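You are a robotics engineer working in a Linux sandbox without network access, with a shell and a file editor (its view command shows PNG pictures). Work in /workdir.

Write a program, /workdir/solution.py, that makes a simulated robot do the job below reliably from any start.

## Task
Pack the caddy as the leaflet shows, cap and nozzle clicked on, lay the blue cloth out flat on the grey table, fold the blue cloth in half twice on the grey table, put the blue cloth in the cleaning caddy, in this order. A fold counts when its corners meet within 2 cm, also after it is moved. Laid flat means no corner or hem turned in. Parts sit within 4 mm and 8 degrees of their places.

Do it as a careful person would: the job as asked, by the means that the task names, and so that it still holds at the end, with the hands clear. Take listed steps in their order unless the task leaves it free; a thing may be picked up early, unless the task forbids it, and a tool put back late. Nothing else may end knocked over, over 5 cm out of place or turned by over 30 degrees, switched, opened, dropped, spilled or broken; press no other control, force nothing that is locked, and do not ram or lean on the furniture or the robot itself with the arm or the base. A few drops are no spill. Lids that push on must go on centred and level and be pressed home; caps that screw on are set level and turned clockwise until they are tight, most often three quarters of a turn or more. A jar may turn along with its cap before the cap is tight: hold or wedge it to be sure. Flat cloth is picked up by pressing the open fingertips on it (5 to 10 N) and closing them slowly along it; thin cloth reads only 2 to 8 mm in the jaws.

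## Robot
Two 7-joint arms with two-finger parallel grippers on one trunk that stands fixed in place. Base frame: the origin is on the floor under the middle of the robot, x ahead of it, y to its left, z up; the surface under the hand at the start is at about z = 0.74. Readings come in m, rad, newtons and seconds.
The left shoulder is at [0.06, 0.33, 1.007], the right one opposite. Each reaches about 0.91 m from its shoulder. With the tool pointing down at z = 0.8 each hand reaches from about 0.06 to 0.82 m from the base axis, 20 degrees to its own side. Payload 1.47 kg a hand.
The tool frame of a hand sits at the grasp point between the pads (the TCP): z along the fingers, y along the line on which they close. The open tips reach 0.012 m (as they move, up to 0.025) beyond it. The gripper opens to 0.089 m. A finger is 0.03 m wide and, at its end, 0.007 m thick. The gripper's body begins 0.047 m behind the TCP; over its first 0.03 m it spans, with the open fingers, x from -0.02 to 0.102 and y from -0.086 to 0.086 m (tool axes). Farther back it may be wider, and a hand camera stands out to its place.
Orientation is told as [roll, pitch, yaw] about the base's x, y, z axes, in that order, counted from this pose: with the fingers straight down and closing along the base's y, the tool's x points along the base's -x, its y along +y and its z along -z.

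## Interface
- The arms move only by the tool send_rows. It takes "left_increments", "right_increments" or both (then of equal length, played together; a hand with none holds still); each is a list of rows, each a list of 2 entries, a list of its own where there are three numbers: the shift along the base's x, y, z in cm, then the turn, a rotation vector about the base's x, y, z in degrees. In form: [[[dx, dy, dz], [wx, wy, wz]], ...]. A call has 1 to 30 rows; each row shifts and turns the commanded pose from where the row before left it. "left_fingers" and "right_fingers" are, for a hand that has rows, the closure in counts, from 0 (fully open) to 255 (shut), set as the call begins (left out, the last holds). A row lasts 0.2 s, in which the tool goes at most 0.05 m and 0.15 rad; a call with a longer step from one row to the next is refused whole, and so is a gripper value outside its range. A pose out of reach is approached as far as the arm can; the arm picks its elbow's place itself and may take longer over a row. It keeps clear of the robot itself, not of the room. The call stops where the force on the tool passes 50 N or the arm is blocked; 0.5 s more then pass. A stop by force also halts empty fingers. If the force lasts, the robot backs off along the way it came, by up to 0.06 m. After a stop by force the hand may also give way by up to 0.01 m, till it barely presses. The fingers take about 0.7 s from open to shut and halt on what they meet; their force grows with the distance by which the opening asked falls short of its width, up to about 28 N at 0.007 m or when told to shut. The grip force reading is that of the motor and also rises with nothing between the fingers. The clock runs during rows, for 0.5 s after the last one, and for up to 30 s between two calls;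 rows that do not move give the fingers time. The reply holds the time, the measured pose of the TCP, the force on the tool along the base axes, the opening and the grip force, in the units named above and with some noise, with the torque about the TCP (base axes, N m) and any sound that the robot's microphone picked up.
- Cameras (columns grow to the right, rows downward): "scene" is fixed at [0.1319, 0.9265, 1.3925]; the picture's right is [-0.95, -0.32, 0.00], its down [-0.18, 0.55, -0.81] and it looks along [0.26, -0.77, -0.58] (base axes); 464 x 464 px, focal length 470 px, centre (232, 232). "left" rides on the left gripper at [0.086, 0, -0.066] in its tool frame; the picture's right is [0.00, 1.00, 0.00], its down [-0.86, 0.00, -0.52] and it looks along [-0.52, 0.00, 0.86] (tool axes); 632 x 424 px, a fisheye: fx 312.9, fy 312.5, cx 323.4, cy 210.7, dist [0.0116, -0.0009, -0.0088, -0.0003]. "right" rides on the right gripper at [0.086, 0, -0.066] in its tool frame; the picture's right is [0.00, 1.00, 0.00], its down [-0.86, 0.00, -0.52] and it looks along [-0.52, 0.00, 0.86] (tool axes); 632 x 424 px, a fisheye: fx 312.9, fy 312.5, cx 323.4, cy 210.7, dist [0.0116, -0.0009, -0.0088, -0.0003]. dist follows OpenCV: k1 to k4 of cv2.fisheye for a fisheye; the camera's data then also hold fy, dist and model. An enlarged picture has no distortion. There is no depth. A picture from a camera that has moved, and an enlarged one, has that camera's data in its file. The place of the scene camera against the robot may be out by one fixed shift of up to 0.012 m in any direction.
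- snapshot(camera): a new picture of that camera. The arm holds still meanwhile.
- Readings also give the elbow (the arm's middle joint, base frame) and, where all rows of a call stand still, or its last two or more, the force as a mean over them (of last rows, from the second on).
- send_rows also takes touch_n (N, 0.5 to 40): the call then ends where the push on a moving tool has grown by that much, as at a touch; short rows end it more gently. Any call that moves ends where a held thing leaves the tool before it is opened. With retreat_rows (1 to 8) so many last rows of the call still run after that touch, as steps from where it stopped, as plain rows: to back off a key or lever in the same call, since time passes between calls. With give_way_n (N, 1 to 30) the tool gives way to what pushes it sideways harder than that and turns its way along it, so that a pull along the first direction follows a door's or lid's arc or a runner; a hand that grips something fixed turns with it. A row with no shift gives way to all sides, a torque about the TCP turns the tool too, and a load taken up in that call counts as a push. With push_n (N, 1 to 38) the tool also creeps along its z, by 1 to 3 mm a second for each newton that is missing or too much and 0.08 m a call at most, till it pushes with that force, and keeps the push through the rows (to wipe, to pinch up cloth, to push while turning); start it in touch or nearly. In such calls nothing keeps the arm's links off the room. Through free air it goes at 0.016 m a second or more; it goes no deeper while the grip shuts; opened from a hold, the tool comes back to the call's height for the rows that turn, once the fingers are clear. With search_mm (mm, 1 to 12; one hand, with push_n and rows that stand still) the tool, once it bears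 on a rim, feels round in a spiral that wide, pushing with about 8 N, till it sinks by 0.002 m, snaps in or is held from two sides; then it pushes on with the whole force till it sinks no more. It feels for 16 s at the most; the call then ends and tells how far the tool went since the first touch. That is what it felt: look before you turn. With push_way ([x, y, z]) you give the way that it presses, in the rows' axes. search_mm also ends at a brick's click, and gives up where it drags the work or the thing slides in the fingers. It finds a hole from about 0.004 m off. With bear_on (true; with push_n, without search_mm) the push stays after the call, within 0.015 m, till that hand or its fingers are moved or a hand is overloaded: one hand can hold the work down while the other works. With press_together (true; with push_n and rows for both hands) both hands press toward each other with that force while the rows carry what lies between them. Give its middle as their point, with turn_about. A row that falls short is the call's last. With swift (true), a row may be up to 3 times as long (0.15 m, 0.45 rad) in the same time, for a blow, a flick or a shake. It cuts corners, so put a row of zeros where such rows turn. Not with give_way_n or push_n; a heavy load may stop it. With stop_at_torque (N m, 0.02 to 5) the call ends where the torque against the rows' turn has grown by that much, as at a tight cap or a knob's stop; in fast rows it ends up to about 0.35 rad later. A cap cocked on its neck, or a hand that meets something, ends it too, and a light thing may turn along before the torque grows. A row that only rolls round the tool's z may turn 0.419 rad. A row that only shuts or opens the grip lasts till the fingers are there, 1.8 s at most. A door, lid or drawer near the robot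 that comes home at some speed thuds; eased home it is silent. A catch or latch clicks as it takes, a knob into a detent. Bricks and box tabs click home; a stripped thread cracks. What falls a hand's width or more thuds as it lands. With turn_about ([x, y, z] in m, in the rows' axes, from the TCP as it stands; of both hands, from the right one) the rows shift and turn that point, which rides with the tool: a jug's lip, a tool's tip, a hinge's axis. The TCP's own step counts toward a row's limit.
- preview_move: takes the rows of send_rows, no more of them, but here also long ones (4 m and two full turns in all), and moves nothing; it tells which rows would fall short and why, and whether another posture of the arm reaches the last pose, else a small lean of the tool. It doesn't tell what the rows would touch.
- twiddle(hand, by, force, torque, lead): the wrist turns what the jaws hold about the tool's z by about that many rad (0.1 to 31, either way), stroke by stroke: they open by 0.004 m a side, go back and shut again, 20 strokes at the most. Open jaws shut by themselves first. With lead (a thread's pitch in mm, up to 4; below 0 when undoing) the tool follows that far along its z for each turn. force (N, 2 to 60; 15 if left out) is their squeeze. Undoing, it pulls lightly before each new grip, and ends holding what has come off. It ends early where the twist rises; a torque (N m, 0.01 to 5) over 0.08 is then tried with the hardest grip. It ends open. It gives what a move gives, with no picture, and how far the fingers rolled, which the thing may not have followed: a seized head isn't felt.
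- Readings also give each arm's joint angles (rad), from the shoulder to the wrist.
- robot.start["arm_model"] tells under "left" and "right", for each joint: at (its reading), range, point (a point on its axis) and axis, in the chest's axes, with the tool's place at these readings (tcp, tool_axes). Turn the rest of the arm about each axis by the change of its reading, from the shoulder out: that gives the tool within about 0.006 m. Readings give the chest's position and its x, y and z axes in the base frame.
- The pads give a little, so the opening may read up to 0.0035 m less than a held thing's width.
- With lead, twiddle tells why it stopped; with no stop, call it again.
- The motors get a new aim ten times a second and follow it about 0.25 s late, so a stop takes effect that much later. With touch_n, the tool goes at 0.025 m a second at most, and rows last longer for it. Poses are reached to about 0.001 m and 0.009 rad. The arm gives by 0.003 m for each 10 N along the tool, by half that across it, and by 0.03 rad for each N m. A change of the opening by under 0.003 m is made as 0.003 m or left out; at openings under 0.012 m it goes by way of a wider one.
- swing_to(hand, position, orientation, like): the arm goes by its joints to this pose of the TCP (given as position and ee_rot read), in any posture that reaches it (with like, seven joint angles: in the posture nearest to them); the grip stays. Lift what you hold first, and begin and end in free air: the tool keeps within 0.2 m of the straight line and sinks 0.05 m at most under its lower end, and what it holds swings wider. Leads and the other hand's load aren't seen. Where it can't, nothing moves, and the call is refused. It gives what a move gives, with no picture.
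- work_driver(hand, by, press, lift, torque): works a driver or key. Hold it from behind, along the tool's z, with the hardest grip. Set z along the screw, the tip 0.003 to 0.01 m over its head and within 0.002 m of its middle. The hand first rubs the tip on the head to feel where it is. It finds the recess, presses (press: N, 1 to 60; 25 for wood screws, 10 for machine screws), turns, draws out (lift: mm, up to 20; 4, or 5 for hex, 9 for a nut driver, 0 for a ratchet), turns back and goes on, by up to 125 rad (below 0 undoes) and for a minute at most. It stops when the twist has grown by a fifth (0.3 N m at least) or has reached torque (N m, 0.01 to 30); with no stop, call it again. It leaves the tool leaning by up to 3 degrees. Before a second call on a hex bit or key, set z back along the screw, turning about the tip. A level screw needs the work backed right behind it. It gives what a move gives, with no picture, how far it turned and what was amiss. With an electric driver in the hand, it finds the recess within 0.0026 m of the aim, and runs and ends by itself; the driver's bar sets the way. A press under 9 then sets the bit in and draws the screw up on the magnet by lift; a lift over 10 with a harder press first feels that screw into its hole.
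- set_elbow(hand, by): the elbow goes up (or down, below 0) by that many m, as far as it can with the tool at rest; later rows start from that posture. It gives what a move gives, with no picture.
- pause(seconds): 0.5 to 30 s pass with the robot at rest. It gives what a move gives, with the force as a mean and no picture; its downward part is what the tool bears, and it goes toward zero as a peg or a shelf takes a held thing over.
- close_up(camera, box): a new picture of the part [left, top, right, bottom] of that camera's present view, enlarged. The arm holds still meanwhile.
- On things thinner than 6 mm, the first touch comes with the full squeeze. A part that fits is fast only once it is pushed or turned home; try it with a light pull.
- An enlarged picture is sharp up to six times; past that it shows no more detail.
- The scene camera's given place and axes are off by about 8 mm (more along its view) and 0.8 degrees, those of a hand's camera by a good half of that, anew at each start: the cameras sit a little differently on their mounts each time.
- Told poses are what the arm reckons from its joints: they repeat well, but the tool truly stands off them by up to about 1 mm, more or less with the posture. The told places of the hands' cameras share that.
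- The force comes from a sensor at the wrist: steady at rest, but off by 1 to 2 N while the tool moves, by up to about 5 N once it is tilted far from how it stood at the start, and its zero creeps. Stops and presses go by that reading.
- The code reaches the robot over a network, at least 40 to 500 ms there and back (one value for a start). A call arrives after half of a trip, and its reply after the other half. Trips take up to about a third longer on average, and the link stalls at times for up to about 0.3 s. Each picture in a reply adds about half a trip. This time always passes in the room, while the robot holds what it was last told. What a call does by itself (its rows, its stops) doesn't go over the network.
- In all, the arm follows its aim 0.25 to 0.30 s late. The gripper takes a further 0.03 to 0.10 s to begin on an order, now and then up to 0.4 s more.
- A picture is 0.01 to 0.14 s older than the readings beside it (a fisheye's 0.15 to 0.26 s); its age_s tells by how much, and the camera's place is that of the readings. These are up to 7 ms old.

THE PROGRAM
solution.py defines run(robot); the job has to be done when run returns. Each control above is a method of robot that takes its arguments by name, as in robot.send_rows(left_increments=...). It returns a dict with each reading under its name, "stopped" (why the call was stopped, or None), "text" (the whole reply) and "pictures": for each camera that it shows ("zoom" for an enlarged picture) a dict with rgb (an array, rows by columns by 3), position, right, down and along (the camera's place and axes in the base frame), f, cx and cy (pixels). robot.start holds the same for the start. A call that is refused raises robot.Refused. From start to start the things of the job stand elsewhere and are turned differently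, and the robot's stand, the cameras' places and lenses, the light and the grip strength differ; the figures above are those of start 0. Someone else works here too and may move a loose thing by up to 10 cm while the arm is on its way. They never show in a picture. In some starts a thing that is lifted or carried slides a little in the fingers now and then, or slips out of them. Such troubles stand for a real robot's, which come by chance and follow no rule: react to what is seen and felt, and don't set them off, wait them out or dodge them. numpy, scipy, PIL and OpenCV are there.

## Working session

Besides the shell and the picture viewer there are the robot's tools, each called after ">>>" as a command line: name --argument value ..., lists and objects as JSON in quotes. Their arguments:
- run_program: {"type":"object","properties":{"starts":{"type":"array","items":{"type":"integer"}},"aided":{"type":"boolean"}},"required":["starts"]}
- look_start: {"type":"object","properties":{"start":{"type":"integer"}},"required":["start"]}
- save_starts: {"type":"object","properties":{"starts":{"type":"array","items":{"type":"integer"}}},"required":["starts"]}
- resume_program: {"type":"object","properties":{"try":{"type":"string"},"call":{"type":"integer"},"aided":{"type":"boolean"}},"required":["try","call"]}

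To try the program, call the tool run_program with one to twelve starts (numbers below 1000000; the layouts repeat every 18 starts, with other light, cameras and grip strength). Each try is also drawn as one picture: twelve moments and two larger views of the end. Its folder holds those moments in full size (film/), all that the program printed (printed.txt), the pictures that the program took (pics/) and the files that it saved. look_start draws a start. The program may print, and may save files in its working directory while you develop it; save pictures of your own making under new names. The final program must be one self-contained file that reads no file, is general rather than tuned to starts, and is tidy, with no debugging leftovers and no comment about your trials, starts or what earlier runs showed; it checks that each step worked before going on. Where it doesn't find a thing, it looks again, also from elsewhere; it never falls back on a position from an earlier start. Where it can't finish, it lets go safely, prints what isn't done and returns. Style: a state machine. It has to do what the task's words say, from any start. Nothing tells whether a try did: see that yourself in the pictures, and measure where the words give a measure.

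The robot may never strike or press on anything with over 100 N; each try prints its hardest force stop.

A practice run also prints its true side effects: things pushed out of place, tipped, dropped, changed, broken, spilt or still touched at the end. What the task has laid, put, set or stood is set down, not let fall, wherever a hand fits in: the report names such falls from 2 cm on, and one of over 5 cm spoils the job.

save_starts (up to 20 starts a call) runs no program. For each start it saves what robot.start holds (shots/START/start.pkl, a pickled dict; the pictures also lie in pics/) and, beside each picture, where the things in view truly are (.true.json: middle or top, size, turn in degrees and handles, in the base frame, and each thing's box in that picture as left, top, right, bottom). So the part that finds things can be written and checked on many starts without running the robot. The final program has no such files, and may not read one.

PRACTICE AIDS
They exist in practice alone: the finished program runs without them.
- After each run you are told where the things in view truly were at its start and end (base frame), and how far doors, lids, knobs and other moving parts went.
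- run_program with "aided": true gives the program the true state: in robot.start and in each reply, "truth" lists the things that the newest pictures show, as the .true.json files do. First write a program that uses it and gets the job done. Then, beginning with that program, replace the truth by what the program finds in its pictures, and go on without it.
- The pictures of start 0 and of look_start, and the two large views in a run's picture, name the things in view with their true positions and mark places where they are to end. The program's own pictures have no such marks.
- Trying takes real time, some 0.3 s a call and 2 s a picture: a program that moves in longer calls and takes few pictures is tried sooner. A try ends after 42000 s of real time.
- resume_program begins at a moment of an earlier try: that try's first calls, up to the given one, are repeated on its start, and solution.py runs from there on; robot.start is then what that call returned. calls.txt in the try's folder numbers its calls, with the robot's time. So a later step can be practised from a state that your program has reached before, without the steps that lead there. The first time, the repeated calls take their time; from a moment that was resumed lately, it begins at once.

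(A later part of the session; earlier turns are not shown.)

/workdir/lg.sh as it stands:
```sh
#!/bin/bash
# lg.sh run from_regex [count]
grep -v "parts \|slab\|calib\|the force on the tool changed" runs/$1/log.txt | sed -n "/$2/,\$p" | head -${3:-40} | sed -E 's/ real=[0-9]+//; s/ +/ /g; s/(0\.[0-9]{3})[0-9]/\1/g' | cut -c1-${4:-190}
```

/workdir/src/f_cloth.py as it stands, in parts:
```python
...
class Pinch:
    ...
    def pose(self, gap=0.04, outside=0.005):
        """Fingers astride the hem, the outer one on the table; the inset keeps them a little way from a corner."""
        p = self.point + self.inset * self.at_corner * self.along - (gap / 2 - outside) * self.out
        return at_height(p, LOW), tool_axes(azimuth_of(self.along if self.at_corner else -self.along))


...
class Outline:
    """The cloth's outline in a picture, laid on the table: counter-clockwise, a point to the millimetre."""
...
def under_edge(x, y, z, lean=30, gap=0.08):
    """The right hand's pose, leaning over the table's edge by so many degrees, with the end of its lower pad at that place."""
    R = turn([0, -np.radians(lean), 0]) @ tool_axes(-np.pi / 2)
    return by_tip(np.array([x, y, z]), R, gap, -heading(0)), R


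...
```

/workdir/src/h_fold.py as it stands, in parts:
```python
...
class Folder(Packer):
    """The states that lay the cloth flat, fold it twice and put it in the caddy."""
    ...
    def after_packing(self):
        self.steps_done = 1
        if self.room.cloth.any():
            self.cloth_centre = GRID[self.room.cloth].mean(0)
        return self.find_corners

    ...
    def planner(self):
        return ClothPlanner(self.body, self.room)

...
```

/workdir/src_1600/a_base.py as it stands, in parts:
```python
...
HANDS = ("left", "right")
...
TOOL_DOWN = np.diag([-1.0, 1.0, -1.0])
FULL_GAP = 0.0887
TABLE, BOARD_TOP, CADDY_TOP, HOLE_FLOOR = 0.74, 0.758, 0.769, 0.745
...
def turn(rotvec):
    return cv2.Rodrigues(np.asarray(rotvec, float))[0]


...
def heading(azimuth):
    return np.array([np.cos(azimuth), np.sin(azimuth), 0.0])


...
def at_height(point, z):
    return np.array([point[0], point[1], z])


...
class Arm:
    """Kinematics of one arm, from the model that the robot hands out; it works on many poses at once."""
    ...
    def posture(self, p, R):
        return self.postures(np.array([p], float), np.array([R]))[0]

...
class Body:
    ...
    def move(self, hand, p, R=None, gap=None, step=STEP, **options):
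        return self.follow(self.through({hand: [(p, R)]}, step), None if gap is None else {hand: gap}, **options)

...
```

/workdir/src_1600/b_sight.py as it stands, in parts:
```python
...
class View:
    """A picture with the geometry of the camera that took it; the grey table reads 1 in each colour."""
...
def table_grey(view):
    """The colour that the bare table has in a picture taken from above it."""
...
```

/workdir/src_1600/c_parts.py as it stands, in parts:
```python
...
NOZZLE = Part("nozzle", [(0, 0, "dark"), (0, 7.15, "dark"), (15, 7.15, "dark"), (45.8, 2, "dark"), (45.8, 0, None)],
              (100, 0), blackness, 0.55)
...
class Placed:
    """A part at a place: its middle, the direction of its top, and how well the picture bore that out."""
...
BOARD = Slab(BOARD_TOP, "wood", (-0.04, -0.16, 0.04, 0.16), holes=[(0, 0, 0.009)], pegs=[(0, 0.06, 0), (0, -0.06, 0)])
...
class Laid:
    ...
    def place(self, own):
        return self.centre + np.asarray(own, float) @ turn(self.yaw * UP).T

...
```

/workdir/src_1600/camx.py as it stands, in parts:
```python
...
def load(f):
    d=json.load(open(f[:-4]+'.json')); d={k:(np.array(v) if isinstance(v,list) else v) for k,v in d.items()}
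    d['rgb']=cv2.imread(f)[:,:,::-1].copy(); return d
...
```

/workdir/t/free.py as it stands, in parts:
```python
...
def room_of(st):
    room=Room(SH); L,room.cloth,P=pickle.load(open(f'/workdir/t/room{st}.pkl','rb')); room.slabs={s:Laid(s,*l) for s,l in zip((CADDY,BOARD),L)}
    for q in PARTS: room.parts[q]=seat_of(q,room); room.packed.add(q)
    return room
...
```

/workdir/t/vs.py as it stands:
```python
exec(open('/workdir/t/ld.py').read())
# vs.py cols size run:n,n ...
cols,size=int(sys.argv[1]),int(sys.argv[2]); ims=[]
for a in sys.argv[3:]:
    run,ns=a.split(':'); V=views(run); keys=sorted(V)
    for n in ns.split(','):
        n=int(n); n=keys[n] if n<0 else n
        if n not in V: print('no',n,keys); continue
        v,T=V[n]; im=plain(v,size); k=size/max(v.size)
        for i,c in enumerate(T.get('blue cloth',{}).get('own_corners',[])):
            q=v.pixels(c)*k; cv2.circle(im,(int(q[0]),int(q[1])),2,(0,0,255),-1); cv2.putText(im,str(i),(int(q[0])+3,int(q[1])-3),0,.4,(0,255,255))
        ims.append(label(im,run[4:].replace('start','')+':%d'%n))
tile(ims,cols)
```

```bash
cd /workdir; cat > t/mock.py <<'EOF'
__name__='x'; exec(open('/workdir/t/free.py').read())
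for f in ('g_pack','h_fold','i_run'): exec(compile(open('/workdir/src/%s.py'%f).read(),f,'exec'))
import copy,traceback
class Fake:
    class Refused(Exception): pass
    def __init__(s,n): s.start=pickle.load(open(f'/workdir/shots/{n}/start.pkl','rb')); s.r={k:v for k,v in s.start.items() if k!='pictures'}; s.arms={h:Arm(s.start,h) for h in HANDS}; s.hold=.003
    def set(s,h,p,R):
        s.r[h+'_position']=list(p); s.r[h+'_ee_rot']=list(Rotation.from_matrix(R@TOOL_DOWN).as_euler('xyz')); q=s.arms[h].posture(p,R)
        if not np.isnan(q[0]): s.r[h+'_joint angles']=list(q)
    def send_rows(s,**k):
        s.r=dict(s.r)
        for h in HANDS:
            if h+'_increments' not in k: continue
            p=np.array(s.r[h+'_position']); R=Rotation.from_euler('xyz',s.r[h+'_ee_rot']).as_matrix()@TOOL_DOWN
            for d,w in k[h+'_increments']:
                assert np.linalg.norm(d)<=5.001 and np.linalg.norm(w)<=8.6,(d,w); p=p+np.array(d)/100; R=turn(np.radians(w))@R
            s.set(h,p,R)
            if h+'_fingers' in k: s.r[h+'_finger_gap']=max(FULL_GAP*(1-k[h+'_fingers']/255),s.hold)
        return {**s.r,'stopped':None,'text':''}
    def swing_to(s,hand,position,orientation,like): s.r=dict(s.r); s.set(hand,np.array(position),Rotation.from_euler('xyz',orientation).as_matrix()@TOOL_DOWN); return {**s.r,'stopped':None,'text':''}
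    def snapshot(s,camera): return {'pictures':{camera:s.start['pictures'][camera]},'stopped':None,'text':''}
    def close_up(s,camera,box): return {'pictures':{'zoom':s.start['pictures'][camera]},'stopped':None,'text':''}
def job(n):
    f=Fake(n); j=Folder(f); j.room=room_of(n)
    for h in HANDS:
        pic=f.start['pictures'][h]; j.cameras.mounts[h]=np.zeros(6); j.cameras.greys[h]=table_grey(View(pic)); j.cameras.lenses[h]=View(pic,j.body.pose(h),np.zeros(6),j.cameras.greys[h])
    return j
def go(j,f,*a):
    t=time.time()
    try: r=f(*a); print(f.__name__,'->',getattr(r,'__name__',r),'%.1fs'%(time.time()-t),end=' | '); return r
    except GiveUp as e: print(f.__name__,'GiveUp',e)
    except Exception: traceback.print_exc()
if sys.argv[0].endswith('mock.py'):
  for n in (0,1,8):
    j=job(n); O={h:Outline(j.cameras.lenses['left']) for h in HANDS}; j.after_packing()
    s=go(j,j.choose_hem,j.planner(),O)
    if j.hem:
        j.pinches={'right':j.pinches.get('right') or j.pinches['left']}; j.see_pinch=lambda *a:True; go(j,j.draw_clear); go(j,j.hang_cloth); go(j,j.draw_out)
    go(j,j.widen_gap); j.part=NOZZLE; j.room.parts[NOZZLE]=Placed(NOZZLE,at_height(j.room.slabs[BOARD].place([.05,0,0]),TABLE+NOZZLE.radius),heading(j.room.slabs[BOARD].yaw+np.pi/2)); go(j,j.make_room)
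    j.body.move('right',*under_edge(.207,-.02,.745,38,.006),gap=0); go(j,j.hoist_folded); go(j,j.stow_folded); go(j,j.check_stowed); go(j,j.put_cloth_down); go(j,j.let_everything_go); print()
EOF
python t/mock.py
```

```text
choose_hem -> take_hem 1.6s | draw_clear -> find_corners 0.1s | hang_cloth -> draw_out 0.0s | draw_out -> check_flat 0.0s | widen_gap -> find_corners 0.1s | make_room -> find_part 0.1s | hoist_folded -> stow_folded 0.0s | stow_folded -> check_stowed 0.7s | check_stowed GiveUp the cloth doesn't lie within the caddy's tray
put_cloth_down -> find_corners 0.0s | let_everything_go -> None 0.1s | 
choose_hem -> draw_clear 1.4s | draw_clear -> find_corners 0.1s | hang_cloth -> draw_out 0.0s | draw_out -> check_flat 0.0s | widen_gap -> find_corners 0.1s | make_room -> find_part 0.0s | hoist_folded -> stow_folded 0.0s | stow_folded -> check_stowed 0.7s | check_stowed GiveUp the cloth doesn't lie within the caddy's tray
put_cloth_down -> find_corners 0.0s | let_everything_go -> None 0.1s | 
choose_hem -> take_hem 1.4s | draw_clear -> find_corners 0.1s | hang_cloth -> draw_out 0.0s | draw_out -> check_flat 0.0s | widen_gap -> find_corners 0.1s | make_room -> find_part 0.0s | hoist_folded -> stow_folded 0.0s | stow_folded -> check_stowed 0.0s | check_stowed GiveUp the cloth doesn't lie within the caddy's tray
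put_cloth_down -> find_corners 0.0s | let_everything_go -> None 0.1s | 
```

>>> run_program --starts '[36,38,39,40,42,44,47,48,50,51,52,53]' --aided true

```text
start 36: the program ran to its end; ended at 489 s after 210 calls; force stops 0; side effects: none; picture: runs/045_start36/film.png
truly, at the start (base frame, m): cleaning caddy middle [0.472, -0.429, 0.755], turned 90.0 degrees; screen spray middle [0.522, 0.172, 0.758], turned -156.0 degrees; keyboard brush middle [0.402, 0.252, 0.802], turned -66.0 degrees; air blower middle [0.544, 0.315, 0.805], turned 124.0 degrees; spray cap middle [0.347, 0.208, 0.773], turned 173.0 degrees; blower nozzle middle [0.436, 0.308, 0.764], turned -93.0 degrees; blue cloth middle [0.446, -0.007, 0.761], its own corners [[0.474, 0.104, 0.741], [0.386, -0.002, 0.741], [0.39, -0.12, 0.741], [0.54, 0.032, 0.744]], 24% lying open; grey table top [0.595, -0.085, 0.74], turned 90.0 degrees; cleaning caddy top [0.508, -0.429, 0.745], turned 90.0 degrees; parts board middle [0.402, 0.252, 0.753], turned -66.0 degrees
truly, at the end (base frame, m): cleaning caddy middle [0.472, -0.43, 0.755], turned 90.0 degrees; screen spray middle [0.353, -0.515, 0.798], turned 180.0 degrees; keyboard brush middle [0.354, -0.43, 0.802], turned -51.0 degrees; air blower middle [0.354, -0.345, 0.792], turned 78.0 degrees; spray cap middle [0.353, -0.515, 0.843], turned 80.0 degrees; blower nozzle middle [0.354, -0.345, 0.853], turned 29.0 degrees; blue cloth middle [0.532, -0.447, 0.75], its own corners [[0.61, -0.545, 0.747], [0.598, -0.536, 0.754], [0.598, -0.534, 0.757], [0.611, -0.535, 0.746]], 27% lying open; grey table top [0.595, -0.085, 0.74], turned 90.0 degrees; cleaning caddy top [0.508, -0.43, 0.745], turned 90.0 degrees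; blue plug middle [0.482, -0.879, 0.746], turned 0.0 degrees
truly, parts that move: cardboard file low inner wall turns from 90 (shut) to 0 (open) degrees: -0 at the start, -0 to -0 on the way, -0 at the end
5 packed 5 done t=489 open 0.27 top 29 SPREAD xy 16 3d 19 [[6, -8, 1], [-6, 1, 8],

start 38: the program ran to its end; ended at 473 s after 204 calls; force stops 0; side effects: none; picture: runs/045_start38/film.png
truly, at the start (base frame, m): cleaning caddy middle [0.472, -0.366, 0.755], turned 159.0 degrees; screen spray middle [0.449, 0.275, 0.811], turned -51.0 degrees; keyboard brush middle [0.394, 0.294, 0.802], turned -82.0 degrees; air blower middle [0.515, 0.429, 0.766], turned -172.0 degrees; spray cap middle [0.215, 0.195, 0.755], turned 109.0 degrees; blower nozzle middle [0.335, 0.322, 0.764], turned 75.0 degrees; blue cloth middle [0.444, -0.023, 0.762], its own corners [[0.472, 0.076, 0.741], [0.383, -0.019, 0.741], [0.402, -0.145, 0.741], [0.524, 0.034, 0.741]], 24% lying open; grey table top [0.595, -0.085, 0.74], turned 90.0 degrees; cleaning caddy top [0.485, -0.333, 0.745], turned 159.0 degrees; parts board middle [0.394, 0.294, 0.753], turned -82.0 degrees
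truly, at the end (base frame, m): cleaning caddy middle [0.473, -0.367, 0.755], turned 159.0 degrees; screen spray middle [0.51, -0.507, 0.798], turned -112.0 degrees; keyboard brush middle [0.43, -0.478, 0.802], turned -141.0 degrees; air blower middle [0.351, -0.447, 0.792], turned 11.0 degrees; spray cap middle [0.51, -0.507, 0.843], turned -176.0 degrees; blower nozzle middle [0.351, -0.447, 0.853], turned 54.0 degrees; blue cloth middle [0.503, -0.326, 0.748], its own corners [[0.613, -0.28, 0.747], [0.607, -0.285, 0.758], [0.603, -0.283, 0.76], [0.611, -0.278, 0.746]], 27% lying open; grey table top [0.595, -0.085, 0.74], turned 90.0 degrees; cleaning caddy top [0.485, -0.333, 0.745], turned 159.0 degrees; blue plug middle [0.482, -0.879, 0.746], turned 0.0 degrees
truly, parts that move: cardboard file low inner wall turns from 90 (shut) to 0 (open) degrees: -0 at the start, -0 to -0 on the way, -0 at the end
5 packed 5 done t=473 open 0.27 top 21 SPREAD xy 10 3d 16 [[4, 1, 1], [-2, -4, 12]

start 39: the program ran to its end; ended at 547 s after 227 calls; force stops 0; side effects: none; picture: runs/045_start39/film.png
truly, at the start (base frame, m): cleaning caddy middle [0.467, -0.447, 0.755], turned 127.0 degrees; screen spray middle [0.473, 0.212, 0.811], turned 85.0 degrees; keyboard brush middle [0.42, 0.249, 0.802], turned -102.0 degrees; air blower middle [0.56, 0.236, 0.805], turned -67.0 degrees; spray cap middle [0.302, 0.248, 0.773], turned 34.0 degrees; blower nozzle middle [0.343, 0.19, 0.746], turned -178.0 degrees; blue cloth middle [0.359, -0.024, 0.76], its own corners [[0.404, 0.068, 0.741], [0.307, 0.009, 0.741], [0.276, -0.134, 0.741], [0.471, -0.032, 0.741]], 25% lying open; grey table top [0.595, -0.085, 0.74], turned 90.0 degrees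; cleaning caddy top [0.496, -0.425, 0.745], turned 127.0 degrees; parts board middle [0.42, 0.249, 0.753], turned -102.0 degrees
truly, at the end (base frame, m): cleaning caddy middle [0.467, -0.447, 0.755], turned 127.0 degrees; screen spray middle [0.424, -0.584, 0.798], turned -5.0 degrees; keyboard brush middle [0.373, -0.517, 0.802], turned 168.0 degrees; air blower middle [0.322, -0.449, 0.792], turned 84.0 degrees; spray cap middle [0.424, -0.584, 0.843], turned 114.0 degrees; blower nozzle middle [0.323, -0.451, 0.853], turned 19.0 degrees; blue cloth middle [0.515, -0.418, 0.749], its own corners [[0.63, -0.452, 0.751], [0.624, -0.451, 0.76], [0.624, -0.445, 0.762], [0.628, -0.451, 0.746]], 26% lying open; grey table top [0.595, -0.085, 0.74], turned 90.0 degrees; cleaning caddy top [0.496, -0.425, 0.745], turned 127.0 degrees; blue plug middle [0.482, -0.879, 0.746], turned 0.0 degrees
5 packed 5 done t=547 open 0.26 top 22 SPREAD xy 9 3d 17 [[3, -2, 5], [-3, -1, 14]

start 40: the program ran to its end; ended at 528 s after 251 calls; force stops 1, the hardest at 50 N; side effects: none; picture: runs/045_start40/film.png
truly, at the start (base frame, m): cleaning caddy middle [0.435, -0.289, 0.755], turned 151.0 degrees; screen spray middle [0.458, 0.396, 0.811], turned -94.0 degrees; keyboard brush middle [0.396, 0.401, 0.802], turned -94.0 degrees; air blower middle [0.52, 0.287, 0.766], turned 3.0 degrees; spray cap middle [0.224, 0.464, 0.754], turned -156.0 degrees; blower nozzle middle [0.409, 0.352, 0.746], turned -78.0 degrees; blue cloth middle [0.41, 0.029, 0.763], its own corners [[0.447, 0.132, 0.741], [0.374, 0.061, 0.741], [0.345, -0.113, 0.741], [0.52, 0.069, 0.742]], 26% lying open; grey table top [0.595, 0.015, 0.74], turned 90.0 degrees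; cleaning caddy top [0.452, -0.257, 0.745], turned 151.0 degrees; parts board middle [0.396, 0.401, 0.753], turned -94.0 degrees
truly, at the end (base frame, m): cleaning caddy middle [0.435, -0.29, 0.755], turned 152.0 degrees; screen spray middle [0.454, -0.435, 0.798], turned -167.0 degrees; keyboard brush middle [0.379, -0.395, 0.802], turned -94.0 degrees; air blower middle [0.303, -0.354, 0.792], turned -167.0 degrees; spray cap middle [0.454, -0.435, 0.843], turned -10.0 degrees; blower nozzle middle [0.409, 0.352, 0.746], turned -78.0 degrees; blue cloth middle [0.476, -0.256, 0.751], its own corners [[0.59, -0.226, 0.746], [0.59, -0.233, 0.747], [0.594, -0.228, 0.752], [0.579, -0.234, 0.761]], 26% lying open; grey table top [0.595, 0.015, 0.74], turned 90.0 degrees; cleaning caddy top [0.452, -0.259, 0.745], turned 152.0 degrees; blue plug middle [0.482, -0.779, 0.746], turned 0.0 degrees; parts board middle [0.398, 0.402, 0.753], turned -94.0 degrees; blue plug middle [0.534, -0.787, 0.746], turned 0.0 degrees
GIVEUP could not get at the nozzle
4 packed 5 done t=528 open 0.26 top 31 SPREAD xy 16 3d 20 [[2, 4, 0], [2, -3, 1],

start 42: the program ran to its end; ended at 456 s after 219 calls; force stops 0; side effects: none; picture: runs/045_start42/film.png
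truly, at the start (base frame, m): cleaning caddy middle [0.459, -0.435, 0.755], turned -161.0 degrees; screen spray middle [0.577, 0.344, 0.811], turned 51.0 degrees; keyboard brush middle [0.483, 0.288, 0.802], turned -76.0 degrees; air blower middle [0.633, 0.223, 0.766], turned -168.0 degrees; spray cap middle [0.352, 0.328, 0.754], turned -169.0 degrees; blower nozzle middle [0.532, 0.311, 0.764], turned 124.0 degrees; blue cloth middle [0.413, -0.066, 0.761], its own corners [[0.434, 0.034, 0.741], [0.351, -0.059, 0.741], [0.374, -0.185, 0.741], [0.496, -0.016, 0.741]], 25% lying open; grey table top [0.595, -0.085, 0.74], turned 90.0 degrees; cleaning caddy top [0.447, -0.401, 0.745], turned -161.0 degrees; parts board middle [0.483, 0.288, 0.753], turned -76.0 degrees; caddy leaflet middle [0.858, -0.056, 0.873], turned -91.0 degrees
truly, at the end (base frame, m): cleaning caddy middle [0.46, -0.436, 0.755], turned -161.0 degrees; screen spray middle [0.58, -0.52, 0.798], turned -39.0 degrees; keyboard brush middle [0.499, -0.547, 0.802], turned -122.0 degrees; air blower middle [0.419, -0.576, 0.792], turned 9.0 degrees; spray cap middle [0.58, -0.52, 0.843], turned 86.0 degrees; blower nozzle middle [0.419, -0.576, 0.853], turned -55.0 degrees; blue cloth middle [0.439, -0.376, 0.748], its own corners [[0.336, -0.321, 0.756], [0.337, -0.322, 0.761], [0.336, -0.324, 0.762], [0.337, -0.321, 0.751]], 26% lying open; grey table top [0.595, -0.085, 0.74], turned 90.0 degrees; cleaning caddy top [0.448, -0.402, 0.745], turned -161.0 degrees; blue plug middle [0.482, -0.879, 0.746], turned 0.0 degrees
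truly, parts that move: cardboard file low inner wall turns from 90 (shut) to 0 (open) degrees: -0 at the start, -0 to -0 on the way, -0 at the end
5 packed 5 done t=456 open 0.26 top 22 SPREAD xy 3 3d 11 [[-1, 1, 5], [1, 0, 10],

start 44: the program ran to its end; ended at 457 s after 171 calls; force stops 0; side effects: none; picture: runs/045_start44/film.png
truly, at the start (base frame, m): cleaning caddy middle [0.445, -0.357, 0.755], turned -143.0 degrees; screen spray middle [0.314, 0.271, 0.811], turned -145.0 degrees; keyboard brush middle [0.392, 0.246, 0.802], turned -106.0 degrees; air blower middle [0.61, 0.161, 0.766], turned 86.0 degrees; spray cap middle [0.421, 0.339, 0.755], turned -103.0 degrees; blower nozzle middle [0.265, 0.3, 0.764], turned 166.0 degrees; blue cloth middle [0.444, -0.012, 0.759], its own corners [[0.477, 0.078, 0.741], [0.372, 0.005, 0.741], [0.369, -0.109, 0.741], [0.568, 0.027, 0.746]], 28% lying open; grey table top [0.595, -0.085, 0.74], turned 90.0 degrees; cleaning caddy top [0.423, -0.328, 0.745], turned -143.0 degrees; parts board middle [0.392, 0.246, 0.753], turned -106.0 degrees
truly, at the end (base frame, m): cleaning caddy middle [0.444, -0.357, 0.755], turned -143.0 degrees; screen spray middle [0.583, -0.398, 0.798], turned 140.0 degrees; keyboard brush middle [0.449, 0.27, 0.801], turned -84.0 degrees; air blower middle [0.611, 0.164, 0.766], turned 84.0 degrees; spray cap middle [0.421, 0.339, 0.755], turned -103.0 degrees; blower nozzle middle [0.311, 0.284, 0.764], turned 87.0 degrees; blue cloth middle [0.476, -0.002, 0.742], its own corners [[0.362, 0.223, 0.741], [0.698, 0.111, 0.741], [0.586, -0.228, 0.741], [0.271, -0.098, 0.753]], 98% lying open; grey table top [0.595, -0.085, 0.74], turned 90.0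 degrees; cleaning caddy top [0.422, -0.328, 0.745], turned -143.0 degrees
truly, parts that move: cardboard file first side turns from 90 (shut) to 0 (open) degrees: -0 at the start, -0 to -0 on the way, -0 at the end; cardboard file low outer wall turns from 90 (shut) to 0 (open) degrees: 0 at the start, 0 to 0 on the way, 0 at the end; cardboard file low inner wall turns from 90 (shut) to 0 (open) degrees: -0 at the start, -0 to -0 on the way, -0 at the end
RIGID LIMIT brush
GIVEUP could not fold the cloth
1 packed 2 done t=456 open 0.98 top 20 C [[362, 223, 1], [698, 111, 1], [586, -228

start 47: the program ran to its end; ended at 541 s after 229 calls; force stops 0; side effects: none; picture: runs/045_start47/film.png
truly, at the start (base frame, m): cleaning caddy middle [0.449, -0.466, 0.755], turned -26.0 degrees; screen spray middle [0.576, 0.209, 0.758], turned 9.0 degrees; keyboard brush middle [0.425, 0.297, 0.802], turned -81.0 degrees; air blower middle [0.523, 0.431, 0.766], turned 2.0 degrees; spray cap middle [0.256, 0.221, 0.754], turned -57.0 degrees; blower nozzle middle [0.334, 0.277, 0.764], turned 93.0 degrees; blue cloth middle [0.369, -0.011, 0.761], its own corners [[0.395, 0.085, 0.741], [0.307, 0.003, 0.741], [0.332, -0.136, 0.741], [0.456, 0.043, 0.741]], 25% lying open; grey table top [0.595, -0.085, 0.74], turned 90.0 degrees; cleaning caddy top [0.433, -0.498, 0.745], turned -26.0 degrees; parts board middle [0.425, 0.297, 0.753], turned -81.0 degrees; teal t-shirt middle [0.813, -0.486, 0.776], its own corners (two of the hem, then the upper outer ends) [[0.734, -0.49, 0.745], [0.806, -0.482, 0.745], [0.862, -0.584, 0.745], [0.758, -0.409, 0.745]], the middle of its top edge [0.897, -0.509, 0.749], 20% lying open; returns basket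 middle [0.81, -0.495, 0.76], turned -90.0 degrees
truly, at the end (base frame, m): cleaning caddy middle [0.451, -0.467, 0.755], turned -28.0 degrees; screen spray middle [0.431, -0.323, 0.798], turned 48.0 degrees; keyboard brush middle [0.506, -0.363, 0.802], turned -95.0 degrees; air blower middle [0.581, -0.402, 0.792], turned -62.0 degrees; spray cap middle [0.431, -0.323, 0.843], turned -97.0 degrees; blower nozzle middle [0.581, -0.401, 0.853], turned -94.0 degrees; blue cloth middle [0.418, -0.519, 0.749], its own corners [[0.455, -0.638, 0.749], [0.442, -0.628, 0.757], [0.443, -0.628, 0.758], [0.456, -0.635, 0.746]], 27% lying open; grey table top [0.595, -0.085, 0.74], turned 90.0 degrees; cleaning caddy top [0.434, -0.499, 0.745], turned -28.0 degrees; blue plug middle [0.482, -0.88, 0.746], turned 0.0 degrees
truly, parts that move: cardboard file low outer wall turns from 90 (shut) to 0 (open) degrees: 0 at the start, 0 to 0 on the way, 0 at the end; cardboard file low wall top turns from 90 (shut) to 0 (open) degrees: -0 at the start, -0 to -0 on the way, -0 at the end; cardboard file low inner wall turns from 90 (shut) to 0 (open) degrees: -0 at the start, -0 to -0 on the way, -0 at the end
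5 packed 5 done t=541 open 0.27 top 28 SPREAD xy 16 3d 19 [[6, -6, 3], [-7, 4, 11]

start 48: the program ran to its end; ended at 560 s after 233 calls; force stops 0; side effects: none; picture: runs/045_start48/film.png
truly, at the start (base frame, m): cleaning caddy middle [0.446, -0.427, 0.755], turned 46.0 degrees; screen spray middle [0.567, 0.428, 0.759], turned 169.0 degrees; keyboard brush middle [0.512, 0.303, 0.802], turned -100.0 degrees; air blower middle [0.731, 0.195, 0.766], turned 20.0 degrees; spray cap middle [0.648, 0.318, 0.773], turned -69.0 degrees; blower nozzle middle [0.424, 0.266, 0.746], turned -140.0 degrees; blue cloth middle [0.493, -0.031, 0.763], its own corners [[0.51, 0.071, 0.741], [0.452, -0.034, 0.741], [0.469, -0.177, 0.741], [0.566, 0.043, 0.747]], 26% lying open; grey table top [0.595, -0.085, 0.74], turned 90.0 degrees; cleaning caddy top [0.472, -0.452, 0.745], turned 46.0 degrees; parts board middle [0.512, 0.303, 0.753], turned -100.0 degrees
truly, at the end (base frame, m): cleaning caddy middle [0.444, -0.424, 0.755], turned 46.0 degrees; screen spray middle [0.299, -0.403, 0.798], turned -42.0 degrees; keyboard brush middle [0.358, -0.343, 0.802], turned -146.0 degrees; air blower middle [0.418, -0.281, 0.792], turned -81.0 degrees; spray cap middle [0.299, -0.403, 0.843], turned -100.0 degrees; blower nozzle middle [0.418, -0.281, 0.853], turned 58.0 degrees; blue cloth middle [0.493, -0.469, 0.749], its own corners [[0.613, -0.463, 0.757], [0.607, -0.468, 0.763], [0.606, -0.468, 0.764], [0.61, -0.461, 0.746]], 27% lying open; grey table top [0.595, -0.085, 0.74], turned 90.0 degrees; cleaning caddy top [0.47, -0.449, 0.745], turned 46.0 degrees; blue plug middle [0.482, -0.879, 0.746], turned 0.0 degrees
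truly, parts that move: cardboard file low inner wall turns from 90 (shut) to 0 (open) degrees: -0 at the start, -0 to -0 on the way, -0 at the end
5 packed 5 done t=560 open 0.27 top 24 SPREAD xy 8 3d 19 [[4, 2, 11], [-2, -3, 17]

start 50: the program ran to its end; ended at 646 s after 291 calls; force stops 0; side effects: none; picture: runs/045_start50/film.png
truly, at the start (base frame, m): cleaning caddy middle [0.457, -0.304, 0.755], turned 121.0 degrees; screen spray middle [0.438, 0.257, 0.758], turned 174.0 degrees; keyboard brush middle [0.421, 0.372, 0.802], turned -98.0 degrees; air blower middle [0.562, 0.317, 0.805], turned -147.0 degrees; spray cap middle [0.478, 0.438, 0.754], turned 126.0 degrees; blower nozzle middle [0.553, 0.422, 0.746], turned 152.0 degrees; blue cloth middle [0.391, 0.142, 0.757], its own corners [[0.431, 0.231, 0.741], [0.338, 0.173, 0.741], [0.301, 0.052, 0.741], [0.519, 0.174, 0.744]], 29% lying open; grey table top [0.595, 0.015, 0.74], turned 90.0 degrees; cleaning caddy top [0.488, -0.285, 0.745], turned 121.0 degrees; parts board middle [0.421, 0.372, 0.753], turned -98.0 degrees
truly, at the end (base frame, m): cleaning caddy middle [0.457, -0.304, 0.755], turned 121.0 degrees; screen spray middle [0.399, -0.437, 0.798], turned 177.0 degrees; keyboard brush middle [0.356, -0.363, 0.802], turned -125.0 degrees; air blower middle [0.313, -0.29, 0.792], turned 159.0 degrees; spray cap middle [0.399, -0.437, 0.843], turned 142.0 degrees; blower nozzle middle [0.313, -0.29, 0.853], turned -61.0 degrees; blue cloth middle [0.511, -0.294, 0.749], its own corners [[0.629, -0.327, 0.753], [0.617, -0.331, 0.757], [0.615, -0.328, 0.76], [0.628, -0.321, 0.746]], 27% lying open; grey table top [0.595, 0.015, 0.74], turned 90.0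 degrees; cleaning caddy top [0.488, -0.286, 0.745], turned 121.0 degrees; blue plug middle [0.482, -0.779, 0.746], turned 0.0 degrees; blue plug middle [0.534, -0.787, 0.746], turned 0.0 degrees; parts board middle [0.421, 0.35, 0.753], turned -91.0 degrees
truly, parts that move: cardboard file low inner wall turns from 90 (shut) to 0 (open) degrees: -0 at the start, -0 to -0 on the way, -0 at the end
5 packed 5 done t=646 open 0.27 top 28 SPREAD xy 14 3d 20 [[7, 0, 7], [-5, -4, 11]

start 51: the program ran to its end; ended at 583 s after 255 calls; force stops 0; side effects: none; picture: runs/045_start51/film.png
truly, at the start (base frame, m): cleaning caddy middle [0.44, -0.427, 0.755], turned -82.0 degrees; screen spray middle [0.369, 0.281, 0.811], turned -76.0 degrees; keyboard brush middle [0.488, 0.251, 0.802], turned -96.0 degrees; air blower middle [0.643, 0.229, 0.805], turned 50.0 degrees; spray cap middle [0.438, 0.325, 0.754], turned 174.0 degrees; blower nozzle middle [0.42, 0.223, 0.764], turned -133.0 degrees; blue cloth middle [0.462, 0.008, 0.76], its own corners [[0.506, 0.095, 0.741], [0.416, 0.042, 0.741], [0.382, -0.106, 0.741], [0.585, 0.013, 0.744]], 27% lying open; grey table top [0.595, -0.085, 0.74], turned 90.0 degrees; cleaning caddy top [0.404, -0.432, 0.745], turned -82.0 degrees; parts board middle [0.488, 0.251, 0.753], turned -96.0 degrees
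truly, at the end (base frame, m): cleaning caddy middle [0.421, -0.424, 0.755], turned -84.0 degrees; screen spray middle [0.53, -0.328, 0.798], turned -138.0 degrees; keyboard brush middle [0.538, -0.411, 0.802], turned -159.0 degrees; air blower middle [0.547, -0.496, 0.792], turned 33.0 degrees; spray cap middle [0.53, -0.328, 0.843], turned 71.0 degrees; blower nozzle middle [0.559, -0.498, 0.859], turned -104.0 degrees; blue cloth middle [0.371, -0.41, 0.748], its own corners [[0.277, -0.329, 0.748], [0.29, -0.328, 0.756], [0.29, -0.33, 0.757], [0.278, -0.336, 0.746]], 27% lying open; grey table top [0.595, -0.085, 0.74], turned 90.0 degrees; cleaning caddy top [0.385, -0.428, 0.745], turned -84.0 degrees; blue plug middle [0.482, -0.879, 0.746], turned 0.0 degrees
truly, parts that move: cardboard file first side turns from 90 (shut) to 0 (open) degrees: -0 at the start, -0 to -0 on the way, -0 at the end; cardboard file low outer wall turns from 90 (shut) to 0 (open) degrees: 0 at the start, 0 to 0 on the way, 0 at the end; cardboard file second side turns from 90 (shut) to 0 (open) degrees: -0 at the start, -0 to -0 on the way, -0 at the end; cardboard file second side low ear turns from 90 (shut) to 0 (open) degrees: 0 at the start, 0 to 0 on the way, 0 at the end; cardboard file low inner wall turns from 90 (shut) to 0 (open) degrees: -0 at the start, -0 to -0 on the way, -0 at the end
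RIGID LIMIT nozzle
4 packed 5 done t=583 open 0.27 top 22 SPREAD xy 14 3d 17 [[-7, 2, 2], [6, 3, 10],

start 52: the program ran to its end; ended at 475 s after 212 calls; force stops 0; side effects: none; picture: runs/045_start52/film.png
truly, at the start (base frame, m): cleaning caddy middle [0.447, -0.447, 0.755], turned 39.0 degrees; screen spray middle [0.449, 0.298, 0.811], turned -95.0 degrees; keyboard brush middle [0.387, 0.304, 0.802], turned -95.0 degrees; air blower middle [0.243, 0.428, 0.766], turned -8.0 degrees; spray cap middle [0.255, 0.278, 0.773], turned 152.0 degrees; blower nozzle middle [0.344, 0.345, 0.764], turned 89.0 degrees; blue cloth middle [0.454, -0.088, 0.761], its own corners [[0.472, 0.016, 0.741], [0.422, -0.083, 0.741], [0.406, -0.22, 0.741], [0.557, -0.029, 0.742]], 27% lying open; grey table top [0.595, -0.085, 0.74], turned 90.0 degrees; cleaning caddy top [0.469, -0.475, 0.745], turned 39.0 degrees; parts board middle [0.387, 0.304, 0.753], turned -95.0 degrees
truly, at the end (base frame, m): cleaning caddy middle [0.446, -0.447, 0.755], turned 39.0 degrees; screen spray middle [0.305, -0.409, 0.798], turned -68.0 degrees; keyboard brush middle [0.372, -0.355, 0.802], turned -125.0 degrees; air blower middle [0.439, -0.302, 0.792], turned 131.0 degrees; spray cap middle [0.305, -0.409, 0.843], turned 76.0 degrees; blower nozzle middle [0.439, -0.302, 0.853], turned 13.0 degrees; blue cloth middle [0.491, -0.494, 0.748], its own corners [[0.61, -0.506, 0.748], [0.604, -0.508, 0.758], [0.604, -0.504, 0.759], [0.611, -0.505, 0.746]], 27% lying open; grey table top [0.595, -0.085, 0.74], turned 90.0 degrees; cleaning caddy top [0.469, -0.476, 0.745], turned 39.0 degrees; blue plug middle [0.482, -0.879, 0.746], turned 0.0 degrees
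truly, parts that move: cardboard file first side low ear turns from 90 (shut) to 0 (open) degrees: 0 at the start, 0 to 0 on the way, 0 at the end; cardboard file second side low ear turns from 90 (shut) to 0 (open) degrees: 0 at the start, 0 to 0 on the way, 0 at the end
5 packed 5 done t=475 open 0.27 top 20 SPREAD xy 7 3d 14 [[3, 0, 2], [-3, -2, 12],

start 53: the program ran to its end; ended at 451 s after 199 calls; force stops 0; side effects: none; picture: runs/045_start53/film.png
truly, at the start (base frame, m): cleaning caddy middle [0.434, -0.47, 0.755], turned 94.0 degrees; screen spray middle [0.387, 0.134, 0.758], turned -3.0 degrees; keyboard brush middle [0.375, 0.266, 0.802], turned -92.0 degrees; air blower middle [0.486, 0.373, 0.766], turned 166.0 degrees; spray cap middle [0.472, 0.245, 0.773], turned 160.0 degrees; blower nozzle middle [0.396, 0.301, 0.764], turned -120.0 degrees; blue cloth middle [0.444, -0.077, 0.762], its own corners [[0.463, 0.032, 0.741], [0.378, -0.064, 0.741], [0.397, -0.206, 0.741], [0.536, -0.008, 0.742]], 27% lying open; grey table top [0.595, -0.085, 0.74], turned 90.0 degrees; cleaning caddy top [0.47, -0.467, 0.745], turned 94.0 degrees; parts board middle [0.375, 0.266, 0.753], turned -92.0 degrees
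truly, at the end (base frame, m): cleaning caddy middle [0.434, -0.47, 0.755], turned 94.0 degrees; screen spray middle [0.321, -0.561, 0.798], turned -104.0 degrees; keyboard brush middle [0.316, -0.478, 0.802], turned -17.0 degrees; air blower middle [0.312, -0.392, 0.792], turned -63.0 degrees; spray cap middle [0.321, -0.561, 0.843], turned 71.0 degrees; blower nozzle middle [0.312, -0.392, 0.853], turned 28.0 degrees; blue cloth middle [0.486, -0.487, 0.748], its own corners [[0.575, -0.57, 0.748], [0.563, -0.571, 0.758], [0.566, -0.566, 0.76], [0.574, -0.568, 0.746]], 27% lying open; grey table top [0.595, -0.085, 0.74], turned 90.0 degrees; cleaning caddy top [0.47, -0.468, 0.745], turned 94.0 degrees; blue plug middle [0.482, -0.879, 0.746], turned 0.0 degrees
truly, parts that move: cardboard file first side turns from 90 (shut) to 0 (open) degrees: -0 at the start, -0 to -0 on the way, -0 at the end; cardboard file second side low ear turns from 90 (shut) to 0 (open) degrees: 0 at the start, 0 to 0 on the way, 0 at the end; cardboard file second side turns from 90 (shut) to 0 (open) degrees: -0 at the start, -0 to -0 on the way, -0 at the end
5 packed 5 done t=451 open 0.27 top 20 SPREAD xy 12 3d 16 [[6, -1, 2], [-6, -2, 12
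```

```bash
cd /workdir; cp -r src src_045; ./lg.sh 045_start44 "NEXT_PART spray" 70 200
```

```text
#24 t=56.9 NEXT_PART spray | r [ 0.583 -0.398 0.9 ] gap 88.7
#24 t=56.9 FIND_PART brush | r [ 0.583 -0.398 0.9 ] gap 88.7
#26 t=61.3 REACH_FOR_PART brush | r [ 0.540 -0.150 1.0597] gap 88.7
 plan left g-88/60 2.06: az89 ln0 c0.16 o36 > az330 ln0 c0.01 o36 @0.66,0.02
 see None
#30 t=74.0 FIND_PART brush | r [ 0.250 -0.639 1.0194] gap 88.7
#32 t=80.4 REACH_FOR_PART brush | r [ 0.250 -0.639 1.0194] gap 88.7
 plan right g88/60 1.37: az300 ln0 c0.00 o36 > az89 ln88 c0.74 o36 FINAL
 see brush s0.00 [0.390 0.278 0.768] t88.0 ERR[-11.4 33.6 -33.6] T12
 plan right g88/60 1.28: az100 ln0 c0.17 o36 > az89 ln88 c0.74 o36 FINAL
#37 t=96.1 REACH_FOR_PART brush | r [0.411 0.223 0.850] gap 88.7
 plan right g88/60 1.28: az100 ln0 c0.17 o36 > az89 ln88 c0.74 o36 FINAL
 see None
#40 t=106.6 FIND_PART brush | r [0.389 0.281 0.850] gap 88.7
#44 t=122.5 REACH_FOR_PART brush | r [ 0.249 -0.639 1.02 ] gap 88.7
 plan NO PLAN
 see None
#48 t=133.7 FIND_PART brush | r [ 0.673 -0.401 0.876] gap 88.7
#52 t=145.6 REACH_FOR_PART brush | r [ 0.540 -0.149 1.0599] gap 88.7
 plan left g-88/60 1.95: az104 ln0 c0.05 o36 > az330 ln0 c0.01 o36 @0.66,0.02
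 see None
#56 t=158.4 FIND_PART brush | r [ 0.249 -0.639 1.0191] gap 88.7
#58 t=166.2 REACH_FOR_PART brush | r [ 0.249 -0.639 1.0191] gap 88.7
GIVEUP dev limit {'reach the spray': 1, 'pick up the spray': 1, 'carry the spray': 1, 'seat the spray': 1, 'find the brush': 5, 'reach the brush': 5}
#58 t=166 AFTER_PACKING gaps 88.7 88.7 apart 1111 open 0.28 top 72 C [[477, 78, 1], [372, 5, 1], [369, -109, 1], [568, 27, 6]]
#58 t=166 FIND_CORNERS gaps 88.7 88.7 apart 1111 open 0.28 top 72 C [[477, 78, 1], [372, 5, 1], [369, -109, 1], [568, 27, 6]]
#61 t=173 WIDEN_GAP gaps 88.7 88.7 apart 299 open 0.28 top 72 C [[477, 78, 1], [372, 5, 1], [369, -109, 1], [568, 27, 6]]
#66 t=191 FIND_CORNERS gaps 0.0 88.7 apart 855 open 0.28 top 72 C [[477, 78, 1], [372, 5, 1], [369, -109, 1], [568, 27, 6]]
 choose take_hem [('l', 'C3[ 3 -1] s0.74', ''), ('r', 'C2[-1 0] s0.81', '')] out -24 [490 0] #71 top 0.91/1 C3 C2; 0.46/1 -- C2; 0.46/1 C3 --;
#71 t=194 TAKE_HEM gaps 88.7 88.7 apart 299 open 0.28 top 72 C [[477, 78, 1], [372, 5, 1], [369, -109, 1], [568, 27, 6]]
 holds [('l', 88.7, 1.0467)]
 holds [('r', 88.7, 1.0465)]
 pinch left C3[-1 2] s0.57 #73
 pinch right C2[1 0] s0.36 #74
 holds [('l', 2.5, 0.766)]
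 holds [('r', 2.9, 0.766)]
#77 t=216 HANG_CLOTH gaps 2.5 2.9 apart 196 open 0.27 top 66 C [[478, 79, 1], [372, 6, 1], [381, -96, 1], [554, 25, 1]]
#79 t=224 DRAW_OUT gaps 2.5 2.9 apart 319 open 0.07 top 370 C [[345, 261, 31], [199, -37, 37], [205, -66, 353], [348, 257, 352]]
#81 t=232 CHECK_FLAT gaps 50.3 50.3 apart 315 open 0.98 top 17 C [[394, 235, 12], [265, -79, 1], [578, -230, 1], [716, 92, 2]]
 quad len [352 342 351 357] dents [2 4 6 1] tips [3 2 7 5] ['C3[4 2]', 'C0[ 2 -2]', 'C1[-1 -3]', 'C2[ 2 -5]'] #84
#84 t=238 FIRST_FOLD gaps 88.3 88.3 apart 364 open 0.98 top 17 C [[394, 235, 12], [265, -79, 1], [578, -230, 1], [716, 92, 2]]
 strip [0.454 0.014 0.74 ] turn 75
 holds [('l', 88.3, 1.1387)]
 holds [('r', 88.3, 1.0579)]
 pinch left C0[1 5] s0.56 #86
 pinch right C1[0 0] s0.51 #87
 holds [('l', 0.0, 0.782)]
 holds [('r', 2.9, 0.766)]
 pinch left C0[-1 8] s0.12 #93
 holds [('l', 1.5, 0.782)]
 #97 send_rows STOP stopped in row 24 (left hand): the held thing left the tool; the commanded pose is now the measured one
#97 t=269 LAY_HALF gaps 0.0 2.5 apart 299 open 0.13 top 373 C [[517, -204, 69], [573, -186, 357], [614, -123, 45], [526, -163, 1]]
 holds [('l', 0.0, 0.845), ('r', 2.5, 0.845)]
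#99 t=276 PUT_CLOTH_DOWN gaps 0.0 2.5 apart 303 open 0.31 top 97 C [[546, -65, 2], [629, 2, 82], [638, -170, 3], [526, -137, 1]]
#101 t=279 FIND_CORNERS gaps 50.3 50.3 apart 303 open 0.31 top 54 C [[546, -65, 2], [603, -22, 15], [638, -170, 3], [526, -137, 1]]
#104 t=285 FIND_CORNERS gaps 88.3 88.3 apart 300 open 0.31 top 54 C [[546, -65, 2], [603, -22, 15], [638, -170, 3], [526, -137, 1]]
 choose take_hem [('r', 'C2[-2 1] s0.26', ''), ('l', '-- s0.80', 'P')] out 168 [460 0] #109 top 0.27/-1 -- C2; 0.26/-1 -- C2; 0.26/-1 -- C2;
#109 t=290 TAKE_HEM gaps 88.3 88.3 apart 300 open 0.31 top 54 C [[546, -65, 2], [603, -22, 15], [638, -170, 3], [526, -137, 1]]
 holds [('r', 88.3, 1.0463)]
 pinch right C2[0 0] s0.08 #111
 holds [('r', 6.1, 0.767)]
 holds [('r', 3.2, 0.790)]
 holds [('l', 88.3, 1.0468)]
 pinch left -- s-0.46 #117
 holds [('l', 3.2, 0.767)]
#120 t=328 HANG_CLOTH gaps 3.2 3.2 apart 184 open 0.27 top 66 C [[546, -94, 6], [606, -51, 10], [693, -153, 28], [560, -150, 1]]
#122 t=335 DRAW_OUT gaps 3.2 3.2 apart 221 open 0.12 top 397 C [[739, 11, 331], [707, -47, 59], [666, -194, 353], [671, -94, 276]]
#124 t=342 CHECK_FLAT gaps 50.0 50.0 apart 217 open 0.54 top 53 C [[369, 59, 2], [582, -66, 12], [265, -146, 1], [339, -65, 1]]
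 quad len [170 326 392 232] dents [31 27 22 18] tips [23 49 55 18] ['--', '--', '--', 'C1[23 -9]'] #129
#129 t=348 FIND_CORNERS gaps 88.7 88.7 apart 353 open 0.54 top 53 C [[369, 59, 2], [582, -66, 12], [265, -146, 1], [339, -65, 1]]
```

```bash
cd /workdir; sed -n '1,/AFTER_PACKING/p' runs/045_start44/log.txt | grep -E "parts |slab|calib|^#(2[4-9]|3[0-2]) " | cut -c1-420 | head -16; python t/vs.py 3 520 045_start44:26,29,30,32,35,36; sed -n '/^def [a-z_]*(/p;/^class /p' src/c_parts.py
```

```text
      calib left [ 1.5  1.  -9.2] [0.01 0.03 0.1 ] met 1.00 [133.1926 129.169  110.8666]
      calib right [-2.4  2.7  4.7] [-0.04  0.17 -0.11] met 0.88 [136.0286 135.7271 116.3156]
      slab tan True [ 0.4435 -0.3551  0.7689] 217 0.97
      slab wood True [0.3959 0.2451 0.758 ] 74 0.95
      parts brush s0.39 [0.3889 0.2443 0.802 ] t0.0 ERR[-3.1 -1.7  0. ] T0 | blower s0.89 [0.6144 0.1613 0.766 ] t82.6 ERR[ 4.4  0.3 -0. ] T83 | cap s0.87 [0.4217 0.3389 0.755 ] t0.0 ERR[ 0.7 -0.1 -0. ] T180
      parts brush s0.37 [ 0.727  -0.3996  0.7504] t88.0 ERR[ 335.  -645.6  -51.6] T0 | blower s0.86 [0.6149 0.1617 0.766 ] t82.6 ERR[ 4.9  0.7 -0. ] T83 | cap s0.85 [0.4237 0.3393 0.755 ] t180.0 ERR[2.7 0.3 0. ] T180 | nozzle s0.61 [0.3873 0.2229 0.7809] t0.0 ERR[122.3 -77.1  16.9] T100 | spray s0.52 [0.3145 0.2684 0.8115] t0.0 ERR[ 0.5 -2.6  0.5] T0
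#24 t=56.9 real=105 NOTE_PACKED spray | r [ 0.5835 -0.3985  0.9   ] gap 88.7
#24 t=56.9 real=105 NEXT_PART spray | r [ 0.5835 -0.3985  0.9   ] gap 88.7
#24 t=56.9 real=105 FIND_PART brush | r [ 0.5835 -0.3985  0.9   ] gap 88.7
      slab tan True [ 0.4431 -0.3541  0.7689] 217 0.96
      parts brush s0.44 [0.3622 0.4096 0.7504] t88.0 ERR[-39.8 164.6 -51.6] T12 | blower s0.89 [0.6103 0.1597 0.766 ] t82.6 ERR[ 0.3 -1.3 -0. ] T83 | cap s0.91 [0.4195 0.344  0.755 ] t0.0 ERR[-1.5  5.   0. ] T180 | nozzle s0.61 [0.236  0.6181 0.7459] t100.0 ERR[-29.  318.1 -18.1] T100
#26 t=61.3 real=112 REACH_FOR_PART brush | r [ 0.5403 -0.1501  1.0597] gap 88.7
#30 t=74.0 real=127 FIND_PART brush | r [ 0.2504 -0.6399  1.0194] gap 88.7
      slab wood True [0.3973 0.2444 0.758 ] 74 0.89
      parts brush s0.43 [0.4095 0.2261 0.7684] t88.0 ERR[  7.5 -18.9 -33.6] T12 | blower s0.85 [0.6147 0.161  0.766 ] t82.6 ERR[ 4.7 -0.  -0. ] T83 | cap s0.89 [0.4249 0.3371 0.755 ] t180.0 ERR[ 3.9 -1.9  0. ] T180 | nozzle s0.55 [0.6057 0.1888 0.7459] t100.0 ERR[ 340.7 -111.2  -18.1] T100
#32 t=80.4 real=140 REACH_FOR_PART brush | r [ 0.2504 -0.6399  1.0194] gap 88.7
no 35 [9, 10, 13, 18, 24, 26, 29, 30, 32, 36, 37, 39, 40, 44, 47, 48, 50, 52, 55, 56, 58, 60, 61, 68, 69, 70, 71, 73, 74, 83, 84, 86, 87, 93, 103, 104, 106, 107, 108, 109, 111, 117, 126, 128, 129, 131, 132, 133, 134, 136, 137, 146, 147, 149, 150, 152, 153, 155, 156, 158, 159, 161, 162, 164, 165, 167, 168, 170, 171]
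class Part:
def redness(view, inside):
def greenness(view, inside):
def blackness(view, inside):
def lack_of_blue(view, inside):
class Placed:
def resting(part, tilt, azimuth, support, view, point):
def ways_to_rest(part, supports):
def match_shapes(part, view, evidence, seed, supports):
def in_work_area(point):
def spot(part, view, room, near=None):
def merit(placed):
def sightings(parts, view, room, near=None):
def ruled_out(placed, view, seen):
def settle(placed, view, plane=np.eye(3), step=0.0):
def fit_outline(start, view, shifts, turns, farthest=0.004, **shown):
def fit_resting(start, view):
def by_edges(expected, view):
def shows_shoulder(bottle, view):
def open_end_shows(cap, view):
def propped_up(placed, view, room):
def pin_down(matches, view, room):
class Slab:
class Laid:
def wood_image(view):
def spot_slab(slab, view, room):
def fit_slab(laid, view, hidden):
```

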